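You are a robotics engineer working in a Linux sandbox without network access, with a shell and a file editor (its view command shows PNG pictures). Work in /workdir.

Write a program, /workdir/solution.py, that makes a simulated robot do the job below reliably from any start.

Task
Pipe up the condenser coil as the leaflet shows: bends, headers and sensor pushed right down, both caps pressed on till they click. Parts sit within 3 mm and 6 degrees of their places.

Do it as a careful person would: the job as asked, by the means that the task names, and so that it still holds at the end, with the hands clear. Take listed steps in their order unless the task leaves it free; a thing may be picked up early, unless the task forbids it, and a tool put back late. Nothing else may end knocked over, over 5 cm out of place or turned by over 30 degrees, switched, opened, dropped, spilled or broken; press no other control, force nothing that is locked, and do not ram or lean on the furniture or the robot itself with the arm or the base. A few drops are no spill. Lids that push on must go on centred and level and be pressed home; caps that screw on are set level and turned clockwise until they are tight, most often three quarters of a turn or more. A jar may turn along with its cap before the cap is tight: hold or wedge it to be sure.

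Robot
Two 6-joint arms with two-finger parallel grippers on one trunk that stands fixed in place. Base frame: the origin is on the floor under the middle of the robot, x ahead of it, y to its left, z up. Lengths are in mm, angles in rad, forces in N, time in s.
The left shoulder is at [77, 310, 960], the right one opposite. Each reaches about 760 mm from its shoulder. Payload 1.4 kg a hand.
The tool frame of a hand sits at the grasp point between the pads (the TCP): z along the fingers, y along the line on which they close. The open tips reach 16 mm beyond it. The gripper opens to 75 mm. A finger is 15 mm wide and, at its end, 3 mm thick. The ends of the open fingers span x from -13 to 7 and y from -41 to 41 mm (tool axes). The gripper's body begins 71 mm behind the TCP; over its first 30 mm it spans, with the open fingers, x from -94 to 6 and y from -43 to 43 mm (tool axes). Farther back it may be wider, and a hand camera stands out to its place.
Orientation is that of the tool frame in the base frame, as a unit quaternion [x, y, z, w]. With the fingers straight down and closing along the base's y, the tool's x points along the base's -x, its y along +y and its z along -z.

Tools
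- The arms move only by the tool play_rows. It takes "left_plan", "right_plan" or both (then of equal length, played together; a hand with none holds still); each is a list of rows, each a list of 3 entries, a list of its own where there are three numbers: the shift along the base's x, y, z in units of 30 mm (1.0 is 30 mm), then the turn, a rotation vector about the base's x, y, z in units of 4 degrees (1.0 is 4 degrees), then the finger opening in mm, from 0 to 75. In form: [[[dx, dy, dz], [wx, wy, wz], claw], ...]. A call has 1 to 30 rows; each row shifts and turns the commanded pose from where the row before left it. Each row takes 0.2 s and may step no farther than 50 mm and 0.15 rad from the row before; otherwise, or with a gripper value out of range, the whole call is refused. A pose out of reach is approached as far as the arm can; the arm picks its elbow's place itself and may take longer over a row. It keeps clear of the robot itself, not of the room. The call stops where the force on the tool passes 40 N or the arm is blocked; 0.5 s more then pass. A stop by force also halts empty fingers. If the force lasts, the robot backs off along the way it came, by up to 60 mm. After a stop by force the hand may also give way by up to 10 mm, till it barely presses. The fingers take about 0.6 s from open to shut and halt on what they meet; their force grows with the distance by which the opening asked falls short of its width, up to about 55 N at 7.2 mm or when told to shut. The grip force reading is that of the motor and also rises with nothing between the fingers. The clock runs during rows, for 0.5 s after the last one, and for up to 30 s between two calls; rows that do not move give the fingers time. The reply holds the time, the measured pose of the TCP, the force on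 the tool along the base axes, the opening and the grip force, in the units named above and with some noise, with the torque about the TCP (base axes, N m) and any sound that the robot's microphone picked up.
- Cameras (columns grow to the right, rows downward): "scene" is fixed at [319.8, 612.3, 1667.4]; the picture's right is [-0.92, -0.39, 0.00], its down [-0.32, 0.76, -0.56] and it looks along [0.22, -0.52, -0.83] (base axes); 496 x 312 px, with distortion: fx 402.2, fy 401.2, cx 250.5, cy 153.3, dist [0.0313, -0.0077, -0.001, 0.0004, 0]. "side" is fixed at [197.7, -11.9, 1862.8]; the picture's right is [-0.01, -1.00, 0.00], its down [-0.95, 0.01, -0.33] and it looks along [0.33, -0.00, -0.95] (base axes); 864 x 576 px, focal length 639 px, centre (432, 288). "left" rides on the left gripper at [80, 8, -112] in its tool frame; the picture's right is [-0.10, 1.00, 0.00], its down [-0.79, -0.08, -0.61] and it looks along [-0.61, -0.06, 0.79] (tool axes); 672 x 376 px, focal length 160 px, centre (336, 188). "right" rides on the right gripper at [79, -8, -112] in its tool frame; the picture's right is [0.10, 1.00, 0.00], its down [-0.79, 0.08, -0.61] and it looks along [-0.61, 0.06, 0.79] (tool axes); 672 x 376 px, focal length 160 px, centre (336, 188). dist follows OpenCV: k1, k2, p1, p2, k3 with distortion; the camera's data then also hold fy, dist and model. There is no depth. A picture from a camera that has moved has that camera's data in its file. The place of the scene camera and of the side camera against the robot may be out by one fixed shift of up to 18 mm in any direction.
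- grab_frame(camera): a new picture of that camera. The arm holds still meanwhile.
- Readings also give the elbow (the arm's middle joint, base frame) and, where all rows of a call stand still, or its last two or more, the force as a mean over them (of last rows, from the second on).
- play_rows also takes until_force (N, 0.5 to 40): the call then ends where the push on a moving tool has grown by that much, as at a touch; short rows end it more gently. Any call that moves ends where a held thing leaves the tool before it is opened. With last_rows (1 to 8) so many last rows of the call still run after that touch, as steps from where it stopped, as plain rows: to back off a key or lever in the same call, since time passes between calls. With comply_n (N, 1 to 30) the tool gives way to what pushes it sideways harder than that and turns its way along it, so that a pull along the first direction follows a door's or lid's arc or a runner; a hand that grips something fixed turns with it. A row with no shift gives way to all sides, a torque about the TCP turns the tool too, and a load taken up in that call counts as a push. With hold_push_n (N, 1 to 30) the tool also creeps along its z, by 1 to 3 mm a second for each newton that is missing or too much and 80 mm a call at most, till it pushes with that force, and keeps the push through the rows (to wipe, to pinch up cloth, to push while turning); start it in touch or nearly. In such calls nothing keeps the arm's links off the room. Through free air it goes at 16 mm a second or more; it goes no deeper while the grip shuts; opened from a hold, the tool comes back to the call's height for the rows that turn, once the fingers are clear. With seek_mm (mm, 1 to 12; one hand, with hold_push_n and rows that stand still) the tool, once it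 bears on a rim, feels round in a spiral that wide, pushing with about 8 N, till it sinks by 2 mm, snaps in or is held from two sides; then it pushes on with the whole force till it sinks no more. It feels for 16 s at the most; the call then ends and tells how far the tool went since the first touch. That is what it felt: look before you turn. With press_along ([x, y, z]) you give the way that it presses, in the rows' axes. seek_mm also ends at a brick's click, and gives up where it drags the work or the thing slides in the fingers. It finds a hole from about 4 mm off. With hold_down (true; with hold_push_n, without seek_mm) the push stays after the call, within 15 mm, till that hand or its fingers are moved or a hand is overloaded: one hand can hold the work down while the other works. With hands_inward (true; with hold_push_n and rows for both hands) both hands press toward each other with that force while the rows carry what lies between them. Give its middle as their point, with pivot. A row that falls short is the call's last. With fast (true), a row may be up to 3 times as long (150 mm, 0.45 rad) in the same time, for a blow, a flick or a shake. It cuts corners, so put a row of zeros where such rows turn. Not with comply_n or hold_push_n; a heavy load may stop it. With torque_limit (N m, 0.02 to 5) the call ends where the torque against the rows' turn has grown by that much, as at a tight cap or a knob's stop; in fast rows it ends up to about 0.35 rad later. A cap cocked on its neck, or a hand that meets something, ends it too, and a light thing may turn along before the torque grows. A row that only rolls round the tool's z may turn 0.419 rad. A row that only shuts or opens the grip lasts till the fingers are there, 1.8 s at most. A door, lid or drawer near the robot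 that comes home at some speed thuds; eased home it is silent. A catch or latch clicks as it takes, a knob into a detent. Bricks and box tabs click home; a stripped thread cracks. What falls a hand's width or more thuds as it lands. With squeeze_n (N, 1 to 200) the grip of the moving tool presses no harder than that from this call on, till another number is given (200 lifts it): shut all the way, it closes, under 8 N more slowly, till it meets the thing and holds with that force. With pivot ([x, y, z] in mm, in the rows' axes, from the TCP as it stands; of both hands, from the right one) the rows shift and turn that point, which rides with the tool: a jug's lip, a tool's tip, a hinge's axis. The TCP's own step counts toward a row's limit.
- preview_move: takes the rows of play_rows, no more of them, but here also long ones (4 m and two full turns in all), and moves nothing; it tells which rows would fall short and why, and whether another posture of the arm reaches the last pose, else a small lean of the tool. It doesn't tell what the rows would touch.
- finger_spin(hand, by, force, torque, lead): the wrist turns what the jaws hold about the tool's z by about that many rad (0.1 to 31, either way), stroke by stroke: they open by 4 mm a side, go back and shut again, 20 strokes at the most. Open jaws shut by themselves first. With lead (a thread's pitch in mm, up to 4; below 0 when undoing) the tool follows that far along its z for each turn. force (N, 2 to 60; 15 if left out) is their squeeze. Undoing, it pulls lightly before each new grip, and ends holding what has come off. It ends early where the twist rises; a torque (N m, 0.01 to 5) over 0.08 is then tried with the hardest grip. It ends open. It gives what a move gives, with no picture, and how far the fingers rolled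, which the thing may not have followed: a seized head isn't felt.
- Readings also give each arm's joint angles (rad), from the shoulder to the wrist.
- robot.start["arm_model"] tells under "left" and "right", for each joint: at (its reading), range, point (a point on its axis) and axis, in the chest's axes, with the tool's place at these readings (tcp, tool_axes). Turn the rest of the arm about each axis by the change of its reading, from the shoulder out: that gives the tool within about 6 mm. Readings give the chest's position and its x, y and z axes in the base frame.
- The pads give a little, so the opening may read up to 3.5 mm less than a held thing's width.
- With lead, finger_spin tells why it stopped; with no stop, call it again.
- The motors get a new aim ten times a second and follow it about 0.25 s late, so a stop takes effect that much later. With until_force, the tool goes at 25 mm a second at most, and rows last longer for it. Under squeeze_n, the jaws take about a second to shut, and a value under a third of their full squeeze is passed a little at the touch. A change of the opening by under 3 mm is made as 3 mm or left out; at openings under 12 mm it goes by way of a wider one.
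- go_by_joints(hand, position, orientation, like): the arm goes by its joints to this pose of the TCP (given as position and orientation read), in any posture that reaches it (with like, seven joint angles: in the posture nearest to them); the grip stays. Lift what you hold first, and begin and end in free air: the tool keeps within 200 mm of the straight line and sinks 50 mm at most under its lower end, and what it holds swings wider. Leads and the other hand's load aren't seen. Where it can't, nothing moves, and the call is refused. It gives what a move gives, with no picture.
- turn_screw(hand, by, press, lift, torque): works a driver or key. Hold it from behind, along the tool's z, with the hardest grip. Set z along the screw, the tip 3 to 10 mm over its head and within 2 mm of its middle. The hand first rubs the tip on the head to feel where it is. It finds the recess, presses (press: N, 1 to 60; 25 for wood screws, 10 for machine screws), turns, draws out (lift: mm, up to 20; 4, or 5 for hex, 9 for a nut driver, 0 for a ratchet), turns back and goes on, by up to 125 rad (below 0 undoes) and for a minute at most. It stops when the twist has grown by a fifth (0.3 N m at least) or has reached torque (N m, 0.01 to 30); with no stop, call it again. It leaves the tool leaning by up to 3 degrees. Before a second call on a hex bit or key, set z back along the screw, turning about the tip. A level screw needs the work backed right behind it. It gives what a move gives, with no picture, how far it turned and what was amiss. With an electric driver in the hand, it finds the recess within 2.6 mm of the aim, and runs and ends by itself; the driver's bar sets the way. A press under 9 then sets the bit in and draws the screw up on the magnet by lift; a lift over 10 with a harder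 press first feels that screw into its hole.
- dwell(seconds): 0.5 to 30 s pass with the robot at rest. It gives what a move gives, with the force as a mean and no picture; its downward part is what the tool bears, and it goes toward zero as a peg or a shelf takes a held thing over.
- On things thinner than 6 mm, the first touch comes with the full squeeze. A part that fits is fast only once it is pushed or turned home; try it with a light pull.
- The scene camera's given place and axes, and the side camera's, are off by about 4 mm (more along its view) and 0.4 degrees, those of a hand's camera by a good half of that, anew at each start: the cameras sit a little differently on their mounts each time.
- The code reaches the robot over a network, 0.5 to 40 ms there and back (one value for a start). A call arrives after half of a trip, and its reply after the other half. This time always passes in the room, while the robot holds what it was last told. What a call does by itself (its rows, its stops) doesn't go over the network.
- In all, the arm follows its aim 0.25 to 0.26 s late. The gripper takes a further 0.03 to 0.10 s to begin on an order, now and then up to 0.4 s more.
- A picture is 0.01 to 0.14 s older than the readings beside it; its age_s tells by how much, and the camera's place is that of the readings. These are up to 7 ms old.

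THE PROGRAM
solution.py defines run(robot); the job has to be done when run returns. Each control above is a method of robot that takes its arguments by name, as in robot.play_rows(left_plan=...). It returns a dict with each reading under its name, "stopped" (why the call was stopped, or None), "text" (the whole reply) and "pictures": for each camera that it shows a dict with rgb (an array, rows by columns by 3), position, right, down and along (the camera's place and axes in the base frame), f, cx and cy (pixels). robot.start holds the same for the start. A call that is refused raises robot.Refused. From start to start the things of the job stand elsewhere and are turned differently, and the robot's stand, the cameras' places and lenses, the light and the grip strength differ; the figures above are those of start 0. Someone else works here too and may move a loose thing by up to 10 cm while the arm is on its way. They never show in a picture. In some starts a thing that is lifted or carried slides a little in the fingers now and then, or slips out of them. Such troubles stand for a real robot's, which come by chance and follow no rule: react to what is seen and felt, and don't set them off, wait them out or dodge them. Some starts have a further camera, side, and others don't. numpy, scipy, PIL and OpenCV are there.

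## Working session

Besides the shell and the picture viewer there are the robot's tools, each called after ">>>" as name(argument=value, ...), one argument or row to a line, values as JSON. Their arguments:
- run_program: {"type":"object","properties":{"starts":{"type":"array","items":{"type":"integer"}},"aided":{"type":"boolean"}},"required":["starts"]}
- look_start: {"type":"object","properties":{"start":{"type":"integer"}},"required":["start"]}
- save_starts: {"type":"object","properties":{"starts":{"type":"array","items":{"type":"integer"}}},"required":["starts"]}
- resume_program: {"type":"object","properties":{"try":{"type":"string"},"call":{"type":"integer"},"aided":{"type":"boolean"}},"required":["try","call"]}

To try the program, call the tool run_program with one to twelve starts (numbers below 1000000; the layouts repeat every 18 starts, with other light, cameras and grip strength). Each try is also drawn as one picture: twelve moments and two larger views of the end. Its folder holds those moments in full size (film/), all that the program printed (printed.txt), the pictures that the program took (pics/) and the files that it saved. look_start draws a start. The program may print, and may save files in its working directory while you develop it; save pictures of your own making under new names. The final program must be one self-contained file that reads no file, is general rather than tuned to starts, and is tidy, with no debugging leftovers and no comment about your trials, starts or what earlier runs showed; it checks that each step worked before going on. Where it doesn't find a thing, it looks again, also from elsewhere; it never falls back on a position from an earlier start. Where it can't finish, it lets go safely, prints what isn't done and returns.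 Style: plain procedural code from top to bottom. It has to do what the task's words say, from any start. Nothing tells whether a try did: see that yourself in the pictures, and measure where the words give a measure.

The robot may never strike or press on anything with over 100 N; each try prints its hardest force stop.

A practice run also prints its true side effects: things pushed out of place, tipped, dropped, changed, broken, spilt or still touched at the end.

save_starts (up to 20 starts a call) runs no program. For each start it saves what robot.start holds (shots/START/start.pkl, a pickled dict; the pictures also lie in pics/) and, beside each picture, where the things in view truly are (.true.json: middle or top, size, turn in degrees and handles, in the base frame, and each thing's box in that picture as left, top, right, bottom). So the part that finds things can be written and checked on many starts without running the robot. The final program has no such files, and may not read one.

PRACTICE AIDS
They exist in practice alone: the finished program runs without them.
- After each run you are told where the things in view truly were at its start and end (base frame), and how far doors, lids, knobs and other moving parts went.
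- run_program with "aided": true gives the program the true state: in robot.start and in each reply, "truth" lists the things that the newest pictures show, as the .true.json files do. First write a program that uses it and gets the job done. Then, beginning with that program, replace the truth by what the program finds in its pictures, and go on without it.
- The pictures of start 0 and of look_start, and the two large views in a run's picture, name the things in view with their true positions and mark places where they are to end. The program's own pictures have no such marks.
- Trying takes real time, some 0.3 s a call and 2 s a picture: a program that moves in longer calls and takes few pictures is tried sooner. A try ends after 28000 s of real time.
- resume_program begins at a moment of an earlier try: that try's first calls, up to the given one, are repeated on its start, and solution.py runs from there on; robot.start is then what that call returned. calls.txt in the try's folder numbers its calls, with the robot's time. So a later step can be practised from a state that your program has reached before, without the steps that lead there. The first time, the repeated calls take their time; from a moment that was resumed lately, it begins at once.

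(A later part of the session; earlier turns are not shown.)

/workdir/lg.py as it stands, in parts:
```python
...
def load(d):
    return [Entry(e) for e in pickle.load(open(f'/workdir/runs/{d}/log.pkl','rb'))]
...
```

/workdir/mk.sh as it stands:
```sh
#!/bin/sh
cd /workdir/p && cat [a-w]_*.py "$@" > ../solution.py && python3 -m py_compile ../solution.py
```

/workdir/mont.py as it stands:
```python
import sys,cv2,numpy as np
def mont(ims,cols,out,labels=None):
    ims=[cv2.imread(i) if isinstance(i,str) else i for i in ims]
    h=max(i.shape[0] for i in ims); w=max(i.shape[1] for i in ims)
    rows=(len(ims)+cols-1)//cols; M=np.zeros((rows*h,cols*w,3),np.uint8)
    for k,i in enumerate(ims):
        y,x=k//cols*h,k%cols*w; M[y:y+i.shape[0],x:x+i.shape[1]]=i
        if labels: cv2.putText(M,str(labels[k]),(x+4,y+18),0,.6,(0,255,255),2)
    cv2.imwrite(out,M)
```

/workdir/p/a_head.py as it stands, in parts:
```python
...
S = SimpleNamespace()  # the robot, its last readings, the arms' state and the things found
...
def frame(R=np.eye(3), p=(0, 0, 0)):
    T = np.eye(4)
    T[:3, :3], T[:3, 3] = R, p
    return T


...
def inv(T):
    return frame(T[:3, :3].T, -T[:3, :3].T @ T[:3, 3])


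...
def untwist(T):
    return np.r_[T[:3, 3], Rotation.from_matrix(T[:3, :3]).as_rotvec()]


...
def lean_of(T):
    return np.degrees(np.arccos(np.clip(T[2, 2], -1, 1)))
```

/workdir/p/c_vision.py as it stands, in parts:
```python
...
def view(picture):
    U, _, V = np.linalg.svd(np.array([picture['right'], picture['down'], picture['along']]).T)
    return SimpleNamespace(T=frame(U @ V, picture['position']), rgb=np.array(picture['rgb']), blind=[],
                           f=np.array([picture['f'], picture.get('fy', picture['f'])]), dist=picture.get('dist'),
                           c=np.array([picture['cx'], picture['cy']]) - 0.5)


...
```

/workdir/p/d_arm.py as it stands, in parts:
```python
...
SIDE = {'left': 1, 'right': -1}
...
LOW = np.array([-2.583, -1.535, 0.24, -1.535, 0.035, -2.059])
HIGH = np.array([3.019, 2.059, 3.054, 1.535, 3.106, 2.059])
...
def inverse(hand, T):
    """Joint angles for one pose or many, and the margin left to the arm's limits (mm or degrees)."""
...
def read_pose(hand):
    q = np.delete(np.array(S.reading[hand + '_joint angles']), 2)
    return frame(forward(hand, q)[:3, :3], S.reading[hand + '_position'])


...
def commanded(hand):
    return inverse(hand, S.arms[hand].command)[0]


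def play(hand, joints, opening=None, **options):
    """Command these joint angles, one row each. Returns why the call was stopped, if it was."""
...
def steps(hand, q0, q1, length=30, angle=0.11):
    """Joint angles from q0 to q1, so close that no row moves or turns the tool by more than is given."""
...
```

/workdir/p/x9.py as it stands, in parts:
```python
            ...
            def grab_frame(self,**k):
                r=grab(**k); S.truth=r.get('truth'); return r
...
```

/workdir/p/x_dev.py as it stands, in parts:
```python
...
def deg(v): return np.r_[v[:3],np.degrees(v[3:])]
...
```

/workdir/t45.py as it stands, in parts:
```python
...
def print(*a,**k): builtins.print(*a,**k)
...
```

```bash
cd /workdir; head -90 runs/029_start230/notes.txt | cut -c1-220
```

```text
    survey [] inl 0.60 0.86 out 0.57 0.85 ben 0.74 0.89 ben 0.62 0.79 ben 0.60 0.82 ben 0.60 0.78 ben 0.60 0.81 ben 0.59 0.78 ben 0.59 0.82 ben 0.57 0.79 ben 0.55 0.74 ben 0.55 0.80 red 0.79 0.98 blu 0.87 0.94 sen 0.79 0
PLAN 59s  bend left 62 [502. 328. 746.] lean 0 tilt 44 cant 0 50.8 margin [ 4. 19.] gap [4. 4.] sight 1.0
    found 0.93 157 [-2.42 -0.55  0.54 -0.    0.01  0.11]
    settle [ 0.11 -0.74 -1.55]
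    found 0.88 108 [-0.1  -0.08 -0.01  0.01 -0.01 -0.04]
    settle [-1.02  0.49  1.27]
    found 0.74 87 [-0.22 -0.29 -0.44  0.03  0.02 -0.08]
    aside [0.97 0.88 1.95]
    settle [-0.14 -0.2   1.22]
    found 0.86 96 [-0.03 -0.42 -0.2   0.02  0.02 -0.06]
    aside [1.24 0.26 1.33]
    grip 49.1 50.8
    held True [-0.05 -0.47 -0.25] 0.89 209 [-0.08 -1.11 -0.19  1.05 -0.3   0.42] 49.1
    aim [-1.85  0.31]
    settle [-2.7   0.06 -5.68]
    held True [0.13 0.6  0.11] 0.89 207 [-0.13 -1.1  -0.16  1.12 -0.19  0.61] 49.1
    hover [-2.45  1.65  3.09] [ 1.13 -0.17] 2.99
    settle [0.46 0.81 0.8 ]
    held True [ 0.13 -0.66 -0.07] 0.89 209 [-0.11 -1.06 -0.14  1.15 -0.14  0.75] 49.1
    hover [-0.05 -0.69  1.46] [0.25 0.12] 0.69
    sunk [-1.05 -0.61  7.32] [-0.32  0.02]
    sunk [-0.01  0.08  2.03] [-0.41  0.04]
    held True [-0.11 -0.33 -0.31] 0.75 118 [-0.04 -0.51 -0.18  0.88 -0.42  0.33] 49.1
    centred [-0.33  0.21  2.82] [-0.29 -0.18] 0.56
    seen bend 1 True 0.99 167 [-0.04 -0.19  0.91] [-0.11  0.28]
PLAN 143s  bend left 32 [501. 286. 747.] lean 0 tilt 54 cant 0 50.8 margin [3. 6.] gap [4. 4.] sight 1.0
    found 0.78 197 [-2.25  0.91  1.07  0.01 -0.02 -0.12]
bend: the arm is held up 155.3 []
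    survey [] inl 0.59 0.82 out 0.58 0.88 ben 0.74 0.83 ben 0.63 0.82 ben 0.61 0.79 ben 0.61 0.83 ben 0.61 0.79 ben 0.61 0.83 ben 0.60 0.81 ben 0.60 0.77 ben 0.58 0.77 red 0.79 0.87 blu 0.87 0.92 sen 0.79 0.77
PLAN 212s VIA bend left 111 [ 482. -103.  741.] lean 0 tilt 36 cant 0 50.8 margin [21. 37.] gap [6. 8.] sight 1.0
    found 0.99 166 [ 0.07  5.23 -3.35 -0.03 -0.    0.17]
bend: the arm is held up 241.9 []
    survey [] inl 0.61 0.83 out 0.58 0.86 ben 0.74 0.84 ben 0.61 0.80 ben 0.61 0.80 ben 0.60 0.79 ben 0.60 0.82 ben 0.59 0.77 ben 0.59 0.82 ben 0.58 0.82 ben 0.56 0.78 red 0.80 0.92 blu 0.87 0.94 sen 0.79 0.74
PLAN 299s  bend left 33 [500. 286. 746.] lean 0 tilt 54 cant 0 50.8 margin [4. 8.] gap [4. 4.] sight 1.0
    found 0.95 110 [ 1.    3.25 -0.38  0.   -0.01  0.02]
bend: the arm is held up 326.8 []
    survey [] inl 0.60 0.83 out 0.58 0.87 ben 0.74 0.92 ben 0.62 0.79 ben 0.62 0.81 ben 0.61 0.80 ben 0.60 0.80 ben 0.59 0.83 ben 0.59 0.82 ben 0.58 0.81 ben 0.56 0.81 red 0.81 0.96 blu 0.87 0.93 sen 0.80 0.90
PLAN 387s VIA bend left 119 [ 483. -103.  741.] lean 0 tilt 36 cant 0 50.8 margin [22. 37.] gap [6. 8.] sight 1.0
    found 0.99 206 [ 1.95  0.19 -1.72 -0.06 -0.03  0.12]
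bend: the arm is held up 417.7 []
    survey [] inl 0.61 0.79 out 0.58 0.85 ben 0.75 0.79 ben 0.62 0.79 ben 0.61 0.77 ben 0.61 0.73 ben 0.60 0.72 ben 0.60 0.84 ben 0.58 0.83 ben 0.58 0.82 ben 0.55 0.80 red 0.80 0.93 blu 0.88 0.94 sen 0.79 0.68
PLAN 478s VIA bend left 118 [489.  34. 747.] lean 0 tilt 30 cant 0 12.7 margin [67. 77.] gap [ 6. 12.] sight 1.0
    found 0.82 178 [-1.31 -0.76 -0.51 -0.05  0.01 -0.4 ]
bend: the arm is held up 506.7 []
    survey [] inl 0.60 0.85 out 0.58 0.83 ben 0.74 0.81 ben 0.62 0.81 ben 0.61 0.75 ben 0.61 0.81 ben 0.60 0.75 ben 0.59 0.82 ben 0.59 0.83 ben 0.57 0.83 ben 0.56 0.79 red 0.80 0.94 blu 0.87 0.95 sen 0.79 0.68
PLAN 566s  bend left 36 [500. 286. 746.] lean 0 tilt 54 cant 0 50.8 margin [4. 8.] gap [4. 4.] sight 1.0
    found 0.95 111 [-0.13  2.45  0.07  0.    0.01  0.01]
bend: the arm is held up 595.4 []
    survey [] inl 0.60 0.84 out 0.58 0.86 ben 0.74 0.91 ben 0.62 0.80 ben 0.61 0.78 ben 0.61 0.82 ben 0.61 0.80 ben 0.59 0.83 ben 0.59 0.79 ben 0.58 0.82 ben 0.56 0.80 red 0.80 0.98 blu 0.88 0.94 sen 0.80 0.90
PLAN 656s  bend left 48 [500. 286. 746.] lean 0 tilt 54 cant 0 50.8 margin [4. 9.] gap [4. 4.] sight 1.0
    found 0.91 106 [-0.11  3.11 -0.14 -0.01 -0.   -0.11]
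bend: the arm is held up 683.6 []
    survey [] inl 0.60 0.85 out 0.58 0.88 ben 0.75 0.88 ben 0.61 0.80 ben 0.61 0.80 ben 0.61 0.81 ben 0.60 0.81 ben 0.59 0.84 ben 0.58 0.81 ben 0.58 0.83 ben 0.56 0.81 red 0.79 0.94 blu 0.87 0.94 sen 0.81 0.87
PLAN 742s  bend left 42 [500. 286. 746.] lean 0 tilt 54 cant 0 50.8 margin [4. 9.] gap [4. 4.] sight 1.0
    found 0.93 109 [-0.1   3.12  0.34  0.01 -0.01 -0.04]
bend: the arm is held up 770.9 []
    survey [] inl 0.60 0.86 out 0.58 0.87 ben 0.75 0.93 ben 0.62 0.81 ben 0.61 0.84 ben 0.61 0.79 ben 0.60 0.85 ben 0.60 0.80 ben 0.59 0.82 ben 0.58 0.82 ben 0.55 0.79 red 0.79 0.98 blu 0.87 0.95 sen 0.80 0.91
PLAN 831s  bend left 47 [500. 286. 746.] lean 0 tilt 54 cant 0 50.8 margin [4. 9.] gap [4. 4.] sight 1.0
    found 0.89 102 [ 2.52  4.35 -0.16 -0.   -0.01 -0.03]
bend: the arm is held up 858.4 []
    survey [] inl 0.60 0.84 out 0.58 0.85 ben 0.75 0.87 ben 0.62 0.75 ben 0.62 0.75 ben 0.61 0.82 ben 0.61 0.79 ben 0.59 0.80 ben 0.58 0.79 ben 0.58 0.80 ben 0.56 0.81 red 0.79 0.88 blu 0.87 0.95 sen 0.80 0.88
PLAN 918s  bend left 30 [500. 286. 746.] lean 0 tilt 54 cant 0 50.8 margin [4. 8.] gap [4. 4.] sight 1.0
    found 0.9 104 [-0.11  3.63 -0.07  0.   -0.01 -0.07]
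bend: the arm is held up 941.9 []
    survey [] inl 0.60 0.85 out 0.58 0.87 ben 0.74 0.91 ben 0.62 0.78 ben 0.61 0.78 ben 0.61 0.80 ben 0.60 0.83 ben 0.59 0.83 ben 0.58 0.79 ben 0.58 0.82 ben 0.56 0.80 red 0.79 0.94 blu 0.87 0.94 sen 0.80 0.90
PLAN 1001s  bend left 94 [ 483. -103.  741.] lean 0 tilt 36 cant 0 50.8 margin [21. 15.] gap [6. 4.] sight 1.0
    found 0.98 205 [ 1.32  0.92 -1.63 -0.04 -0.01  0.04]
bend: the arm is held up 1030.4 []
    survey [] inl 0.60 0.85 out 0.58 0.86 ben 0.74 0.85 ben 0.62 0.77 ben 0.62 0.79 ben 0.61 0.79 ben 0.60 0.81 ben 0.60 0.77 ben 0.58 0.80 ben 0.58 0.80 ben 0.56 0.79 red 0.79 0.94 blu 0.87 0.92 sen 0.80 0.75
PLAN 1089s  bend left 99 [ 482. -103.  741.] lean 0 tilt 36 cant 0 50.8 margin [22. 15.] gap [6. 4.] sight 1.0
    found 0.99 204 [ 2.34 -0.29 -1.76 -0.05 -0.01  0.01]
bend: the arm is held up 1117.4 []
    survey [] inl 0.61 0.86 out 0.58 0.85 ben 0.74 0.87 ben 0.61 0.80 ben 0.61 0.81 ben 0.60 0.76 ben 0.60 0.73 ben 0.60 0.83 ben 0.59 0.82 ben 0.58 0.80 ben 0.57 0.79 red 0.80 0.97 blu 0.87 0.95 sen 0.80 0.82
PLAN 1176s  bend left 96 [ 482. -103.  741.] lean 0 tilt 36 cant 0 50.8 margin [22. 15.] gap [6. 4.] sight 1.0
    found 0.99 204 [ 1.06  1.3  -2.16 -0.06 -0.03  0.1 ]
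bend: the arm is held up 1202.8 []
    survey [] inl 0.60 0.83 out 0.57 0.86 ben 0.75 0.86 ben 0.62 0.80 ben 0.61 0.78 ben 0.61 0.81 ben 0.60 0.77 ben 0.60 0.84 ben 0.59 0.79 ben 0.57 0.82 ben 0.56 0.80 red 0.79 0.94 blu 0.87 0.93 sen 0.80 0.78
PLAN 1262s  bend left 98 [ 483. -103.  741.] lean 0 tilt 36 cant 0 50.8 margin [22. 15.] gap [6. 4.] sight 1.0
    found 0.99 202 [ 0.88  0.65 -2.29 -0.03  0.02  0.12]
bend: the arm is held up 1289.8 []
    survey [] inl 0.61 0.84 out 0.58 0.86 ben 0.74 0.87 ben 0.61 0.78 ben 0.61 0.79 ben 0.61 0.75 ben 0.60 0.75 ben 0.60 0.84 ben 0.59 0.79 ben 0.58 0.80 ben 0.56 0.78 red 0.79 0.95 blu 0.87 0.95 sen 0.80 0.79
PLAN 1348s  bend left 102 [500. 286. 746.] lean 0 tilt 36 cant 0 50.8 margin [18. 15.] gap [4. 4.] sight 1.0
    found 0.93 124 [0.95 2.06 0.09 0.   0.   0.07]
bend: the arm is held up 1374.6 []
    survey [] inl 0.60 0.86 out 0.58 0.87 ben 0.75 0.91 ben 0.62 0.81 ben 0.62 0.82 ben 0.61 0.80 ben 0.61 0.81 ben 0.60 0.86 ben 0.58 0.82 ben 0.58 0.82 ben 0.56 0.79 red 0.79 0.97 blu 0.87 0.94 sen 0.80 0.91
PLAN 1434s  bend left 96 [500. 286. 746.] lean 0 tilt 46 cant 0 50.8 margin [11. 57.] gap [4. 4.] sight 1.0
    found 0.97 124 [ 0.36  2.91  0.11 -0.    0.01 -0.01]
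bend: the arm is held up 1456.7 []
    survey [] inl 0.60 0.84 out 0.58 0.86 ben 0.74 0.92 ben 0.62 0.81 ben 0.61 0.80 ben 0.61 0.82 ben 0.60 0.81 ben 0.59 0.83 ben 0.59 0.84 ben 0.58 0.82 ben 0.56 0.79 red 0.79 0.95 blu 0.87 0.94 sen 0.81 0.92
PLAN 1515s  bend left 87 [500. 286. 746.] lean 0 tilt 36 cant 0 50.8 margin [18. 15.] gap [4. 4.] sight 1.0
```

```bash
cd /workdir; grep -n "outlet" runs/029_start223/notes.txt | head -30 | cut -c1-220; awk '/PLAN.*outlet/{c++} c>=1 && c<=3' runs/029_start223/notes.txt | cut -c1-220 | head -70
```

```text
340:PLAN 1142s  outlet header right 72 [ 738. -198.  746.] lean 0 tilt 76 cant 0 12.7 margin [ 5. 25.] gap [ 6. 12.] sight 1.0
345:outlet header: the arm is held up 1162.4 []
347:PLAN 1225s  outlet header right 70 [ 739. -199.  745.] lean 0 tilt 76 cant 0 12.7 margin [ 4. 25.] gap [ 6. 12.] sight 1.0
349:outlet header: the arm is held up 1246.7 []
351:PLAN 1313s  outlet header right 69 [ 739. -199.  745.] lean 0 tilt 76 cant 0 12.7 margin [ 4. 25.] gap [ 6. 12.] sight 1.0
353:outlet header: the arm is held up 1333.1 []
355:PLAN 1398s  outlet header right 70 [ 739. -199.  745.] lean 0 tilt 76 cant 0 12.7 margin [ 5. 25.] gap [ 6. 12.] sight 1.0
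357:outlet header: the arm is held up 1418.0 []
360:PLAN 1479s  outlet header right 79 [ 739. -199.  745.] lean 0 tilt 76 cant 0 12.7 margin [ 5. 25.] gap [ 6. 12.] sight 1.0
366:outlet header: a pose is out of reach 1509.2 []
368:PLAN 1572s  outlet header right 88 [ 739. -199.  745.] lean 0 tilt 76 cant 0 12.7 margin [ 5. 25.] gap [ 6. 12.] sight 1.0
374:outlet header: the arm is held up 1599.0 []
376:PLAN 1662s  outlet header right 76 [ 736. -198.  745.] lean 0 tilt 76 cant 0 12.7 margin [ 7. 25.] gap [ 6. 12.] sight 1.0
378:outlet header: the part is not where it was 1677.2 []
381:PLAN 1734s  outlet header right 80 [ 736. -199.  745.] lean 0 tilt 76 cant 0 12.7 margin [ 7. 25.] gap [ 6. 12.] sight 1.0
383:outlet header: the part is not where it was 1751.7 []
385:PLAN 1816s  outlet header right 73 [ 736. -199.  745.] lean 0 tilt 76 cant 0 12.7 margin [ 7. 25.] gap [ 6. 12.] sight 1.0
387:outlet header: the part is not where it was 1831.0 []
390:PLAN 1893s  outlet header right 84 [ 736. -199.  745.] lean 0 tilt 76 cant 0 12.7 margin [ 7. 25.] gap [ 6. 12.] sight 1.0
392:outlet header: the part is not where it was 1906.7 []
PLAN 1142s  outlet header right 72 [ 738. -198.  746.] lean 0 tilt 76 cant 0 12.7 margin [ 5. 25.] gap [ 6. 12.] sight 1.0
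    found 0.79 647 [-2.47  2.44 -1.61  0.05 -0.1   0.13]
    settle [1.52 1.08 2.46]
    found 0.86 766 [-1.38  0.92 -0.76  0.11  0.    0.01]
    STOP stopped in row 10 (right hand): the force on the tool passed its limit at 50 N (the readings are from after th
outlet header: the arm is held up 1162.4 []
    survey [] out 0.57 0.85 red 0.82 0.98 blu 0.89 0.96 sen 0.83 0.85
PLAN 1225s  outlet header right 70 [ 739. -199.  745.] lean 0 tilt 76 cant 0 12.7 margin [ 4. 25.] gap [ 6. 12.] sight 1.0
    found 0.76 263 [-5.23  1.59 -0.43 -0.   -0.03  0.23]
outlet header: the arm is held up 1246.7 []
    survey [] out 0.57 0.86 red 0.82 0.97 blu 0.89 0.96 sen 0.83 0.88
PLAN 1313s  outlet header right 69 [ 739. -199.  745.] lean 0 tilt 76 cant 0 12.7 margin [ 4. 25.] gap [ 6. 12.] sight 1.0
    found 0.79 193 [-4.64  3.41 -0.21 -0.04 -0.05  0.33]
outlet header: the arm is held up 1333.1 []
    survey [] out 0.57 0.87 red 0.82 0.97 blu 0.89 0.95 sen 0.83 0.87
```

```bash
cd /workdir; sed -n 45,75p runs/029_start230/calls.txt | cut -c1-330; ls runs/029_start230
```

```text
45 120.8 s play_rows
46 120.8 s grab_frame
47 126.5 s play_rows
48 131.2 s play_rows
49 135.2 s play_rows
50 135.2 s grab_frame
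51 136.9 s play_rows
52 142.8 s play_rows
53 142.8 s grab_frame
54 149.2 s play_rows
55 149.2 s grab_frame
56 155.3 s play_rows
57 158.8 s play_rows
58 159.9 s play_rows
59 163.9 s play_rows
60 163.9 s grab_frame
61 167.7 s play_rows
62 167.7 s grab_frame
63 173.7 s play_rows
64 173.7 s grab_frame
65 177.4 s play_rows
66 177.4 s grab_frame
67 180.8 s play_rows
68 180.8 s grab_frame
69 183.5 s play_rows
70 183.5 s grab_frame
71 185.4 s play_rows
72 190.4 s play_rows
73 190.4 s grab_frame
74 194.4 s play_rows
75 194.4 s grab_frame
calls.txt
film
film.png
log.pkl
notes.txt
pics
printed.txt
solution.py
```

```bash
cd /workdir; cat lg.py | head -60; cat t46.py; ls runs/029_start230/pics | head -60
```

```text
import glob,sys
for f in sorted(glob.glob('/workdir/p/[a-w]_*.py')): exec(compile(open(f).read(),f,'exec'))
exec(open('/workdir/p/x_dev.py').read())
from mont import mont
class Entry(dict):
    def __getitem__(e,k):
        if k=='rgb':
            r=dict.__getitem__(e,'rgb'); return cv2.imdecode(r,1)[...,::-1].copy() if r.ndim<3 else r
        if k=='v': return SimpleNamespace(T=e['T'],rgb=e['rgb'],f=e['f'],c=e['c'],dist=e['dist'],blind=e['blind'])
        return dict.__getitem__(e,k)
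def load(d):
    return [Entry(e) for e in pickle.load(open(f'/workdir/runs/{d}/log.pkl','rb'))]
def rect(v,target,width=120,size=(400,320),marks=()):
    T=v.T; z=np.array(target,float)-T[:3,3]; f=size[0]*np.linalg.norm(z)/width; z/=np.linalg.norm(z); x=np.cross(z,(0,0,1)); x/=np.linalg.norm(x); y=np.cross(z,x)
    a,b=np.meshgrid(np.arange(size[0])-size[0]/2+.5,np.arange(size[1])-size[1]/2+.5)
    D=(a[...,None]*x+b[...,None]*y+f*z)@T[:3,:3]
    im=cv2.remap(np.ascontiguousarray(v.rgb[...,::-1],np.float32),pixels(v,D).astype(np.float32),None,cv2.INTER_CUBIC).clip(0,255).astype(np.uint8)
    for P,col in marks:
        P=P-T[:3,3]
        for p in P:
            if p@z>10: cv2.circle(im,(int(p@x/(p@z)*f+size[0]/2),int(p@y/(p@z)*f+size[1]/2)),1 if size[1]>500 else 0,col,-1)
    return im
def partview(e,kind='bend',width=120,size=(400,320),coil=True):
    v=e['v']; T=e['Tp']; oth=[x for k,t in e['parts'] if t is not None and np.linalg.norm(t[:3,3]-T[:3,3])>8 for x in moved(SHAPES[k],t)]
    m=[(carry(T,outline(v,SHAPES[kind],T,oth+moved(COIL,e['coil']))[:,:3]),(0,255,0))]
    if coil: m.append((carry(e['coil'],outline(v,COIL,e['coil'],oth+moved(SHAPES[kind],T))[:,:3]),(255,255,0)))
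    return rect(v,carry(T,[0,0,15]),width,size,m)
from lg import *
ims=[];names=[]
for a in sys.argv[1:]:
    d,t0,t1,tags=a.split(':'); 
    for e in [e for e in load(d) if float(t0)<=e['time']<=float(t1) and e['tag'] in tags.split(',')][:6]:
        ims.append(partview(e,e['kind'],260 if 'header' in e['kind'] else 140,(300,240),False)); names.append('%s %s %.0f'%(d[-3:],e['tag'],e['time']))
mont(ims,6,'v/a.png',names)
000_left.json
000_left.png
000_right.json
000_right.png
000_scene.json
000_scene.png
000_side.json
000_side.png
005_left.json
005_left.png
008_left.json
008_left.png
011_left.json
011_left.png
013_left.json
013_left.png
016_left.json
016_left.png
018_left.json
018_left.png
022_right.json
022_right.png
024_right.json
024_right.png
027_right.json
027_right.png
029_right.json
029_right.png
032_right.json
032_right.png
034_right.json
034_right.png
036_scene.json
036_scene.png
037_side.json
037_side.png
040_left.json
040_left.png
043_left.json
043_left.png
046_left.json
046_left.png
048_left.json
048_left.png
055_left.json
055_left.png
057_left.json
057_left.png
060_left.json
060_left.png
065_left.json
065_left.png
069_left.json
069_left.png
071_left.json
071_left.png
078_left.json
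078_left.png
080_left.json
080_left.png
```

```bash
cd /workdir; cat > t47.py <<'EOF'
from lg import *
import json,os
d='/workdir/runs/'+sys.argv[1]+'/pics/'; hand=sys.argv[2]
def cam(n):
    j=json.load(open(d+n)); U,_,V=np.linalg.svd(np.array([j['right'],j['down'],j['along']]).T); return frame(U@V,j['position'])
import builtins
s=pickle.load(open('/workdir/shots/%s/start.pkl'%sys.argv[3],'rb')); S.reading=s
mount=inv(read_pose(hand))@view(s['pictures'][hand]).T
for n in sorted(os.listdir(d),key=lambda n:int(n.split('_')[0])):
    if n.endswith(hand+'.json') and int(sys.argv[4])<=int(n.split('_')[0])<=int(sys.argv[5]):
        T=cam(n)@inv(mount); q,m=inverse(hand,T)
        builtins.print(n,T[:3,3].round(),'tilt %.0f'%(180-lean_of(T)),np.degrees(q).round(),'%.0f'%m)
builtins.print(np.degrees(LOW),np.degrees(HIGH))
EOF
ls shots | tr '\n' ' '; python3 t47.py 029_start230 left 14 0 110
```

```text
0 1 10 11 12 13 14 15 16 17 2 3 4 5 6 7 8 9 000_left.json [ 250.  478. 1008.] tilt 0 [-37.   5.  93.  82.  90. -37.] 6
005_left.json [554. 221. 960.] tilt 35 [  8.  29.  76.  40.  83. -10.] 48
008_left.json [600. 189. 941.] tilt 43 [ 16.  29.  91.  17.  88. -80.] 38
011_left.json [567. 157. 937.] tilt 43 [ 9. 27. 93. 17. 81. 60.] 58
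013_left.json [482. 161. 969.] tilt 24 [18. 26. 76. 54. 89.  3.] 33
016_left.json [591. 425. 948.] tilt 39 [-16.  38.  67.  38.  79. -13.] 50
018_left.json [415. 378. 993.] tilt 17 [-13.  15.  84.  65.  85. -13.] 23
040_left.json [495. 324. 835.] tilt 46 [ -14.   54.   64.   80.   47. -114.] 4
043_left.json [493. 325. 796.] tilt 46 [ -15.   57.   67.   74.   47. -115.] 3
046_left.json [492. 326. 774.] tilt 46 [ -15.   59.   69.   71.   47. -115.] 3
048_left.json [493. 325. 774.] tilt 46 [ -14.   59.   69.   70.   47. -115.] 3
055_left.json [681. 190. 915.] tilt 42 [11. 63. 31. 44. 96.  7.] 6
057_left.json [678. 189. 885.] tilt 43 [11. 59. 45. 33. 96.  7.] 19
060_left.json [681. 189. 883.] tilt 43 [11. 59. 47. 31. 96.  6.] 21
065_left.json [683. 189. 865.] tilt 44 [11. 60. 50. 27. 96.  6.] 25
069_left.json [684. 188. 900.] tilt 44 [11. 59. 43. 34. 96.  6.] 17
071_left.json [508. 285. 887.] tilt 48 [ -10.   54.   52.   88.   44. -102.] -0
078_left.json [560. 210. 956.] tilt 29 [ 9. 38. 61. 53. 83. -8.] 35
080_left.json [610. 192. 945.] tilt 43 [ 17.  32.  85.  21.  94. -76.] 42
083_left.json [578. 159. 948.] tilt 41 [ 7. 31. 84. 25. 77. 62.] 56
085_left.json [492. 156. 988.] tilt 21 [18. 33. 61. 66. 90.  5.] 22
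087_left.json [600. 424. 959.] tilt 35 [-15.  45.  51.  50.  81. -10.] 27
090_left.json [ 425.  375. 1003.] tilt 13 [-12.  21.  73.  74.  86. -10.] 14
[-147.99  -87.95   13.75  -87.95    2.01 -117.97] [172.98 117.97 174.98  87.95 177.96 117.97]
```

```bash
cd /workdir; sed -n 340,395p runs/029_start223/notes.txt | cut -c1-200; awk '$2>1135 && $2<1250' runs/029_start223/calls.txt | head -20; ls runs/029_start223/film
```

```text
PLAN 1142s  outlet header right 72 [ 738. -198.  746.] lean 0 tilt 76 cant 0 12.7 margin [ 5. 25.] gap [ 6. 12.] sight 1.0
    found 0.79 647 [-2.47  2.44 -1.61  0.05 -0.1   0.13]
    settle [1.52 1.08 2.46]
    found 0.86 766 [-1.38  0.92 -0.76  0.11  0.    0.01]
    STOP stopped in row 10 (right hand): the force on the tool passed its limit at 50 N (the readings are from after th
outlet header: the arm is held up 1162.4 []
    survey [] out 0.57 0.85 red 0.82 0.98 blu 0.89 0.96 sen 0.83 0.85
PLAN 1225s  outlet header right 70 [ 739. -199.  745.] lean 0 tilt 76 cant 0 12.7 margin [ 4. 25.] gap [ 6. 12.] sight 1.0
    found 0.76 263 [-5.23  1.59 -0.43 -0.   -0.03  0.23]
outlet header: the arm is held up 1246.7 []
    survey [] out 0.57 0.86 red 0.82 0.97 blu 0.89 0.96 sen 0.83 0.88
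PLAN 1313s  outlet header right 69 [ 739. -199.  745.] lean 0 tilt 76 cant 0 12.7 margin [ 4. 25.] gap [ 6. 12.] sight 1.0
    found 0.79 193 [-4.64  3.41 -0.21 -0.04 -0.05  0.33]
outlet header: the arm is held up 1333.1 []
    survey [] out 0.57 0.87 red 0.82 0.97 blu 0.89 0.95 sen 0.83 0.87
PLAN 1398s  outlet header right 70 [ 739. -199.  745.] lean 0 tilt 76 cant 0 12.7 margin [ 5. 25.] gap [ 6. 12.] sight 1.0
    found 0.97 111 [-4.15  4.78  0.32 -0.02  0.01 -0.01]
outlet header: the arm is held up 1418.0 []
    STOP stopped in row 23 (right hand): the force on the tool passed its limit at 40 N (the readings are from after th
    survey [] out 0.56 0.87 red 0.82 0.95 blu 0.89 0.96 sen 0.83 0.88
PLAN 1479s  outlet header right 79 [ 739. -199.  745.] lean 0 tilt 76 cant 0 12.7 margin [ 5. 25.] gap [ 6. 12.] sight 1.0
    found 0.81 534 [-3.13  0.84 -1.84  0.02 -0.08  0.3 ]
    settle [ 2.21  1.63 14.85]
    settle [ 2.6   0.98 13.87]
    settle [-0.23 -1.12 -2.51]
    found 0.89 728 [-3.15  2.21  0.02  0.15  0.06 -0.14]
outlet header: a pose is out of reach 1509.2 []
    survey [] out 0.56 0.86 red 0.81 0.96 blu 0.88 0.97 sen 0.84 0.84
PLAN 1572s  outlet header right 88 [ 739. -199.  745.] lean 0 tilt 76 cant 0 12.7 margin [ 5. 25.] gap [ 6. 12.] sight 1.0
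    found 0.86 732 [-5.1   1.45 -0.46 -0.01  0.02  0.02]
    settle [-0.01 -1.3   5.83]
    settle [-0.17 -0.28 -3.01]
    found 0.86 714 [-2.87  0.76  1.75  0.04  0.33 -0.07]
    STOP stopped in row 8 (right hand): the force on the tool passed its limit at 40 N (the readings are from after the
outlet header: the arm is held up 1599.0 []
    survey [] out 0.57 0.87 red 0.82 0.95 blu 0.89 0.98 sen 0.84 0.87
PLAN 1662s  outlet header right 76 [ 736. -198.  745.] lean 0 tilt 76 cant 0 12.7 margin [ 7. 25.] gap [ 6. 12.] sight 1.0
    found 0.08 74 [ 5.43  0.99 -0.15  0.01 -0.04 -0.09]
outlet header: the part is not where it was 1677.2 []
    STOP stopped in row 5 (right hand): the force on the tool passed its limit at 40 N (the readings are from after the
    survey [] out 0.57 0.86 red 0.81 0.96 blu 0.89 0.99 sen 0.84 0.85
PLAN 1734s  outlet header right 80 [ 736. -199.  745.] lean 0 tilt 76 cant 0 12.7 margin [ 7. 25.] gap [ 6. 12.] sight 1.0
    found 0.07 62 [ 4.08 -5.59  1.02  0.02  0.11  0.31]
outlet header: the part is not where it was 1751.7 []
    survey [] out 0.56 0.86 red 0.81 0.97 blu 0.88 0.98 sen 0.83 0.88
PLAN 1816s  outlet header right 73 [ 736. -199.  745.] lean 0 tilt 76 cant 0 12.7 margin [ 7. 25.] gap [ 6. 12.] sight 1.0
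    found 0.07 59 [ 14.17 -11.09   0.5    0.03   0.01  -0.24]
outlet header: the part is not where it was 1831.0 []
    STOP stopped in row 25 (right hand): the force on the tool passed its limit at 40 N (the readings are from after th
    survey [] out 0.56 0.87 red 0.82 0.97 blu 0.88 0.96 sen 0.84 0.90
PLAN 1893s  outlet header right 84 [ 736. -199.  745.] lean 0 tilt 76 cant 0 12.7 margin [ 7. 25.] gap [ 6. 12.] sight 1.0
    found 0.1 81 [-12.74 -10.68   2.27   0.     0.03  -0.43]
outlet header: the part is not where it was 1906.7 []
    survey [] out 0.56 0.87 red 0.81 0.98 blu 0.88 0.98 sen 0.84 0.93
PLAN 1970s  red cap left 93 [724. 403. 740.] lean 0 tilt 52 cant 0 21.3 margin [17. 16.] gap [4. 8.] sight 1.0
    found 0.99 143 [ 0.32 -3.06  0.35 -0.02  0.01  0.  ]
368 1135.2 s play_rows
369 1135.2 s grab_frame
370 1136.5 s play_rows
371 1142.4 s play_rows
372 1142.4 s grab_frame
373 1147.6 s play_rows
374 1152.7 s play_rows
375 1152.7 s grab_frame
376 1159.4 s play_rows
377 1159.4 s grab_frame
378 1162.4 s play_rows
379 1168.7 s play_rows
380 1173.9 s play_rows
381 1177.2 s play_rows
382 1177.3 s grab_frame
383 1181.1 s play_rows
384 1181.1 s grab_frame
385 1187.2 s play_rows
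386 1187.2 s grab_frame
387 1190.6 s play_rows
00_0s.png
01_58s.png
02_150s.png
03_253s.png
04_411s.png
05_647s.png
06_997s.png
07_1225s.png
08_1398s.png
09_1572s.png
10_1893s.png
11_2208s.png
```

```bash
cd /workdir; cat > p/x10.py <<'EOF'
def run(robot):
    S.robot,S.reading,S.arms,S.heard=robot,robot.start,{},[]
    print(robot.start['text'])
    for c in ('scene','side','right'):
        try: robot.grab_frame(camera=c)
        except Exception as e: print(e)
    for hand in SIDE:
        S.arms[hand]=SimpleNamespace(command=read_pose(hand),opening=75.,q=None)
    hand='left'
    def show(tag):
        T=read_pose(hand); print(tag,deg(untwist(inv(S.arms[hand].command)@T)),np.degrees(inverse(hand,T)[0]),S.reading['text'][:330].replace('\n',' | '))
    q0=np.radians([-30,30,70,60,60,-60.])
    play(hand,steps(hand,commanded(hand),q0)); show('start')
    global HIGH,LOW
    HIGH=HIGH+1; LOW=LOW-np.array([1,1,0,1,1,1])
    for j,vals in ((3,(84,86,87,88,90,94)),(5,(-114,-116,-117,-118,-121))):
        for val in vals:
            q=q0.copy(); q[j]=np.radians(val)
            play(hand,steps(hand,q0,q)+[q]*2); show('out %d %d'%(j,val))
            play(hand,steps(hand,q,q0)+[q0]*2); show('   back')
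EOF
./mk.sh x_dev.py x10.py
```

```text
(no output)
```

>>> resume_program(
  try="029_start223",
  call=378,
)

```text
start 223: the program ran to its end; ended at 1215 s after 26 calls; force stops 1, the hardest at 50 N; side effects: none; picture: runs/030_start223/film.png
truly, at the start (base frame, mm): copper coil bend middle [483.0, 156.0, 766.0], turned 5.0 degrees; copper coil bend middle [487.0, 114.0, 766.0], turned 5.0 degrees; copper coil bend middle [490.0, 72.0, 766.0], turned 5.0 degrees; copper coil bend middle [494.0, 30.0, 766.0], turned 5.0 degrees; copper coil bend middle [497.0, -12.0, 766.0], turned 5.0 degrees; copper coil bend middle [501.0, -53.0, 766.0], turned 5.0 degrees; copper coil bend middle [504.0, -95.0, 766.0], turned 5.0 degrees; copper coil bend middle [507.0, -137.0, 766.0], turned 5.0 degrees; copper coil bend middle [511.0, -179.0, 766.0], turned 5.0 degrees; copper coil bend middle [514.0, -221.0, 766.0], turned 5.0 degrees; inlet header middle [599.0, 346.0, 793.0], turned 24.0 degrees; outlet header middle [742.0, -208.0, 793.0], turned -4.0 degrees; yellow coil sensor middle [555.0, -335.0, 767.0], turned 177.0 degrees; red header cap middle [780.0, 398.0, 749.0], turned -163.0 degrees; blue header cap middle [741.0, -276.0, 749.0], turned -52.0 degrees; bend holder block middle [499.0, -32.0, 747.0], turned -85.0 degrees
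truly, at the end (base frame, mm): copper coil bend middle [688.0, 136.0, 862.0], turned 90.0 degrees; copper coil bend middle [655.0, 117.0, 862.0], turned 90.0 degrees; copper coil bend middle [622.0, 136.0, 862.0], turned 90.0 degrees; copper coil bend middle [671.0, -84.0, 862.0], turned 29.0 degrees; copper coil bend middle [638.0, 31.0, 862.0], turned -30.0 degrees; copper coil bend middle [638.0, 183.0, 862.0], turned -30.0 degrees; copper coil bend middle [671.0, 69.0, 862.0], turned 30.0 degrees; copper coil bend middle [622.0, -17.0, 862.0], turned -90.0 degrees; copper coil bend middle [655.0, -36.0, 862.0], turned 90.0 degrees; copper coil bend middle [688.0, -16.0, 862.0], turned -90.0 degrees; inlet header middle [688.0, 117.0, 889.0], turned -90.0 degrees; outlet header middle [744.0, -208.0, 793.0], turned -4.0 degrees; yellow coil sensor middle [555.0, -335.0, 767.0], turned 177.0 degrees; red header cap middle [727.0, 393.0, 749.0], turned -146.0 degrees; blue header cap middle [741.0, -276.0, 749.0], turned -52.0 degrees; header holder block middle [742.0, -208.0, 747.0], turned -94.0 degrees
entation: [0.681, 0.646, 0.106, 0.327] | left_contact_force: [-3.4, -2.5, -0.4] | left_mean force: [-3.17, -2.38, -1.39] | left_torque: [0.02, 0.02, 0.02] | left_width: 74.5 | left_finger_force: 0.2 | left_joint angles: [-0.541, 0.538, 0.0, 1.26, 0.939, 0.983, -2.04] | left_elbow: [193
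   back [ 2.4  13.38 16.87 -3.6  -2.07  0.82] [-29.94  29.44  75.4   50.33  60.09 -58.36] time: 1203.4 | left_position: [501.6, 495.9, 960.6] | left_orientation: [0.285, 0.901, -0.037, 0.324] | left_contact_force: [3.9, 2.0, 1.2] | left_mean force: [3.69, 3.29, 0.96] | left_torque: [-0.03, 0.02, 0.01] | left_width: 74.5 | left_finger_force: 0.0 | left_joint angles: [-0.522, 0.515, 0.0, 1.312, 0.881, 1.049, -1.018] | left_elbow: [190.1
out 5 -118 [ 8.01  9.91 10.87 -4.43 -1.47  0.52] [ -30.75   30.84   72.11   53.66   56.37 -117.32] time: 1206.3 | left_position: [536.5, 513.9, 983.4] | left_orientation: [0.686, 0.642, 0.109, 0.326] | left_contact_force: [-0.7, -0.5, 0.2] | left_mean force: [-0.83, -0.89, -0.23] | left_torque: [0.01, 0.01, 0.04] | left_width: 74.5 | left_finger_force: 0.0 | left_joint angles: [-0.536, 0.538, 0.0, 1.26, 0.935, 0.984, -2.047] | left_elbow: [193
   back [ 2.57 13.37 17.49 -3.46 -2.12  0.77] [-29.96  29.6   75.28  50.42  59.97 -58.38] time: 1209.2 | left_position: [501.8, 495.8, 960.0] | left_orientation: [0.284, 0.902, -0.038, 0.324] | left_contact_force: [2.2, 1.5, 0.0] | left_mean force: [1.57, 2.14, 0.35] | left_torque: [-0.03, -0.01, -0.08] | left_width: 74.5 | left_finger_force: 0.2 | left_joint angles: [-0.522, 0.518, 0.0, 1.309, 0.883, 1.047, -1.018] | left_elbow: [190
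out 5 -121 [ 8.28  7.67 10.61 -4.58 -1.16 -2.42] [ -30.68   30.64   72.38   53.32   56.51 -117.19] time: 1211.7 | left_position: [536.7, 513.8, 983.9] | left_orientation: [0.686, 0.642, 0.111, 0.325] | left_contact_force: [-2.1, -2.2, -0.7] | left_torque: [0.04, 0.01, 0.06] | left_width: 74.5 | left_finger_force: 0.1 | left_joint angles: [-0.536, 0.534, 0.0, 1.265, 0.93, 0.986, -2.046] | left_elbow: [193.1, 378.9, 1187.1] | left hand out of re
   back [ 2.15 12.49 17.73 -3.8  -1.79 -2.69] [-29.8   29.84  74.79  50.47  60.62 -54.72] time: 1214.7 | left_position: [501.7, 494.8, 960.0] | left_orientation: [0.257, 0.911, -0.043, 0.321] | left_contact_force: [1.2, 1.7, 0.0] | left_mean force: [1.9, 1.96, 0.07] | left_torque: [-0.04, 0.01, -0.05] | left_width: 74.5 | left_finger_force: 0.1 | left_joint angles: [-0.52, 0.52, 0.0, 1.306, 0.881, 1.058, -0.955] | left_elbow: [191.0,
```

```bash
cd /workdir; cut -c1-110 runs/030_start223/notes.txt | grep -E "^(out|start|   back)"; grep -o "left hand out of re.*" runs/030_start223/notes.txt | head; head -20 runs/030_start223/notes.txt; ls runs/030_start223/pics | tail
```

```text
start [ 2.34 -4.52 -0.65  0.09  0.47 -0.67] [-29.9   29.12  71.44  59.75  60.39 -59.41] time: 1164.6 | left_po
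out 3 84 [ 0.13 -0.1  -0.72 -0.21 -0.   -0.05] [-30.02  29.79  70.15  83.86  60.1  -59.87] time: 1166.3 | left
   back [ 0.64 -0.29 -2.2  -0.    0.33 -0.01] [-30.09  29.92  69.71  60.6   60.25 -60.17] time: 1168.0 | left_
out 3 86 [-1.63  1.17 -1.02 -0.46 -0.14  0.19] [-29.92  29.96  69.7   85.75  60.1  -59.83] time: 1169.9 | left
   back [ 1.   -1.91 -1.72  0.33  0.45 -0.21] [-30.02  29.95  69.74  60.91  60.22 -60.1 ] time: 1171.8 | left_
out 3 87 [-1.51  0.44 -1.28 -0.32 -0.33  0.05] [-30.02  29.87  69.79  86.83  59.87 -59.81] time: 1173.7 | left
   back [-0.06 -0.77 -1.98  0.03  0.28 -0.01] [-30.    29.87  69.75  60.56  60.23 -60.08] time: 1175.6 | left_
out 3 88 [-2.63  2.36 -0.85 -0.68 -0.55  0.29] [-29.99  29.92  69.77  87.3   59.87 -59.78] time: 1177.5 | left
   back [ 2.1  -0.53 -0.06  0.14  0.23 -0.12] [-30.14  29.98  70.22  60.15  60.08 -60.17] time: 1179.5 | left_
out 3 90 [-5.72  8.19  0.58 -1.73 -1.2   1.13] [-29.93  30.02  69.88  87.65  59.82 -59.84] time: 1181.0 | left
   back [ 0.35  6.49  4.3  -1.48 -0.59  0.76] [-30.05  29.88  71.36  56.97  60.21 -59.9 ] time: 1182.9 | left_
out 3 94 [-8.63 20.44  5.53 -3.93 -2.44  2.24] [-30.01  29.64  71.72  87.3   59.87 -59.58] time: 1184.6 | left
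   back [ 0.88 14.47 12.51 -3.54 -1.79  2.07] [-30.02  29.46  74.27  51.71  60.22 -59.81] time: 1186.7 | left_
out 5 -114 [ 8.83 10.9   9.49 -4.28 -1.88  2.22] [ -31.09   30.99   71.73   54.26   56.1  -115.48] time: 1189.
   back [ 2.88 14.71 17.   -3.27 -2.2   2.07] [-30.12  29.78  74.95  50.79  59.69 -59.91] time: 1192.1 | left_
out 5 -116 [ 8.77 10.59  9.77 -4.39 -1.76  1.98] [ -31.03   30.95   71.87   54.08   56.08 -117.15] time: 1194.
   back [ 2.77 14.69 17.08 -3.2  -2.3   1.9 ] [-30.15  29.84  74.88  50.82  59.56 -59.78] time: 1197.6 | left_
out 5 -117 [ 8.84  9.37  9.62 -4.35 -1.5   0.77] [ -30.95   30.79   72.07   53.94   56.34 -116.84] time: 1200.
   back [ 2.4  13.38 16.87 -3.6  -2.07  0.82] [-29.94  29.44  75.4   50.33  60.09 -58.36] time: 1203.4 | left_
out 5 -118 [ 8.01  9.91 10.87 -4.43 -1.47  0.52] [ -30.75   30.84   72.11   53.66   56.37 -117.32] time: 1206.
   back [ 2.57 13.37 17.49 -3.46 -2.12  0.77] [-29.96  29.6   75.28  50.42  59.97 -58.38] time: 1209.2 | left_
out 5 -121 [ 8.28  7.67 10.61 -4.58 -1.16 -2.42] [ -30.68   30.64   72.38   53.32   56.51 -117.19] time: 1211.
   back [ 2.15 12.49 17.73 -3.8  -1.79 -2.69] [-29.8   29.84  74.79  50.47  60.62 -54.72] time: 1214.7 | left_
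left hand out of reach,
left hand out of re
time: 1162.4
left_position: [346.7, 353.4, 1020.1]
left_orientation: [0.029, 0.995, -0.031, 0.092]
left_contact_force: [-0.3, 0.6, 1.1]
left_torque: [0.04, -0.01, -0.02]
left_width: 30.8
left_finger_force: 0.1
left_joint angles: [-0.204, 0.098, 0.0, 1.548, 1.332, 1.47, -0.255]
left_elbow: [104.8, 309.0, 1223.0]
right_position: [724.4, -214.3, 869.4]
right_orientation: [-0.465, 0.595, 0.314, 0.576]
right_contact_force: [-2.2, 0.6, -4.3]
right_torque: [0.08, 0.0, 0.03]
right_width: 27.3
right_finger_force: 0.1
right_joint angles: [-0.096, 1.414, 0.0, 0.536, 0.054, 0.34, -0.574]
right_elbow: [338.9, -327.0, 1002.0]
right joints allow a turn about the tool's z of: [0.175, -1.396]
chest position: [-0.1, -0.1, 960.0]
chest axes: [[1.0, 0.0, 0.0], [0.0, 1.0, 0.0], [0.0, 0.0, 1.0]]
431_scene.json
431_scene.png
432_side.json
432_side.png
433_right.json
433_right.png
```

```bash
cd /workdir; python3 - <<'EOF'
import cv2,numpy as np
d='runs/030_start223/pics/'
a=cv2.imread(d+'431_scene.png'); b=cv2.imread(d+'432_side.png'); c=cv2.imread(d+'433_right.png')
a=cv2.resize(a[20:200,220:496],None,fx=3,fy=3,interpolation=cv2.INTER_CUBIC); b=cv2.resize(b[130:400,450:750],None,fx=2,fy=2,interpolation=cv2.INTER_CUBIC)
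top=np.hstack([a,b]); c=cv2.resize(c,None,fx=1.5,fy=1.5); bot=np.zeros((c.shape[0],top.shape[1],3),np.uint8); bot[:,:c.shape[1]]=c
cv2.imwrite('v/a.png',np.vstack([top,bot]))
EOF
```

```text
(no output)
```

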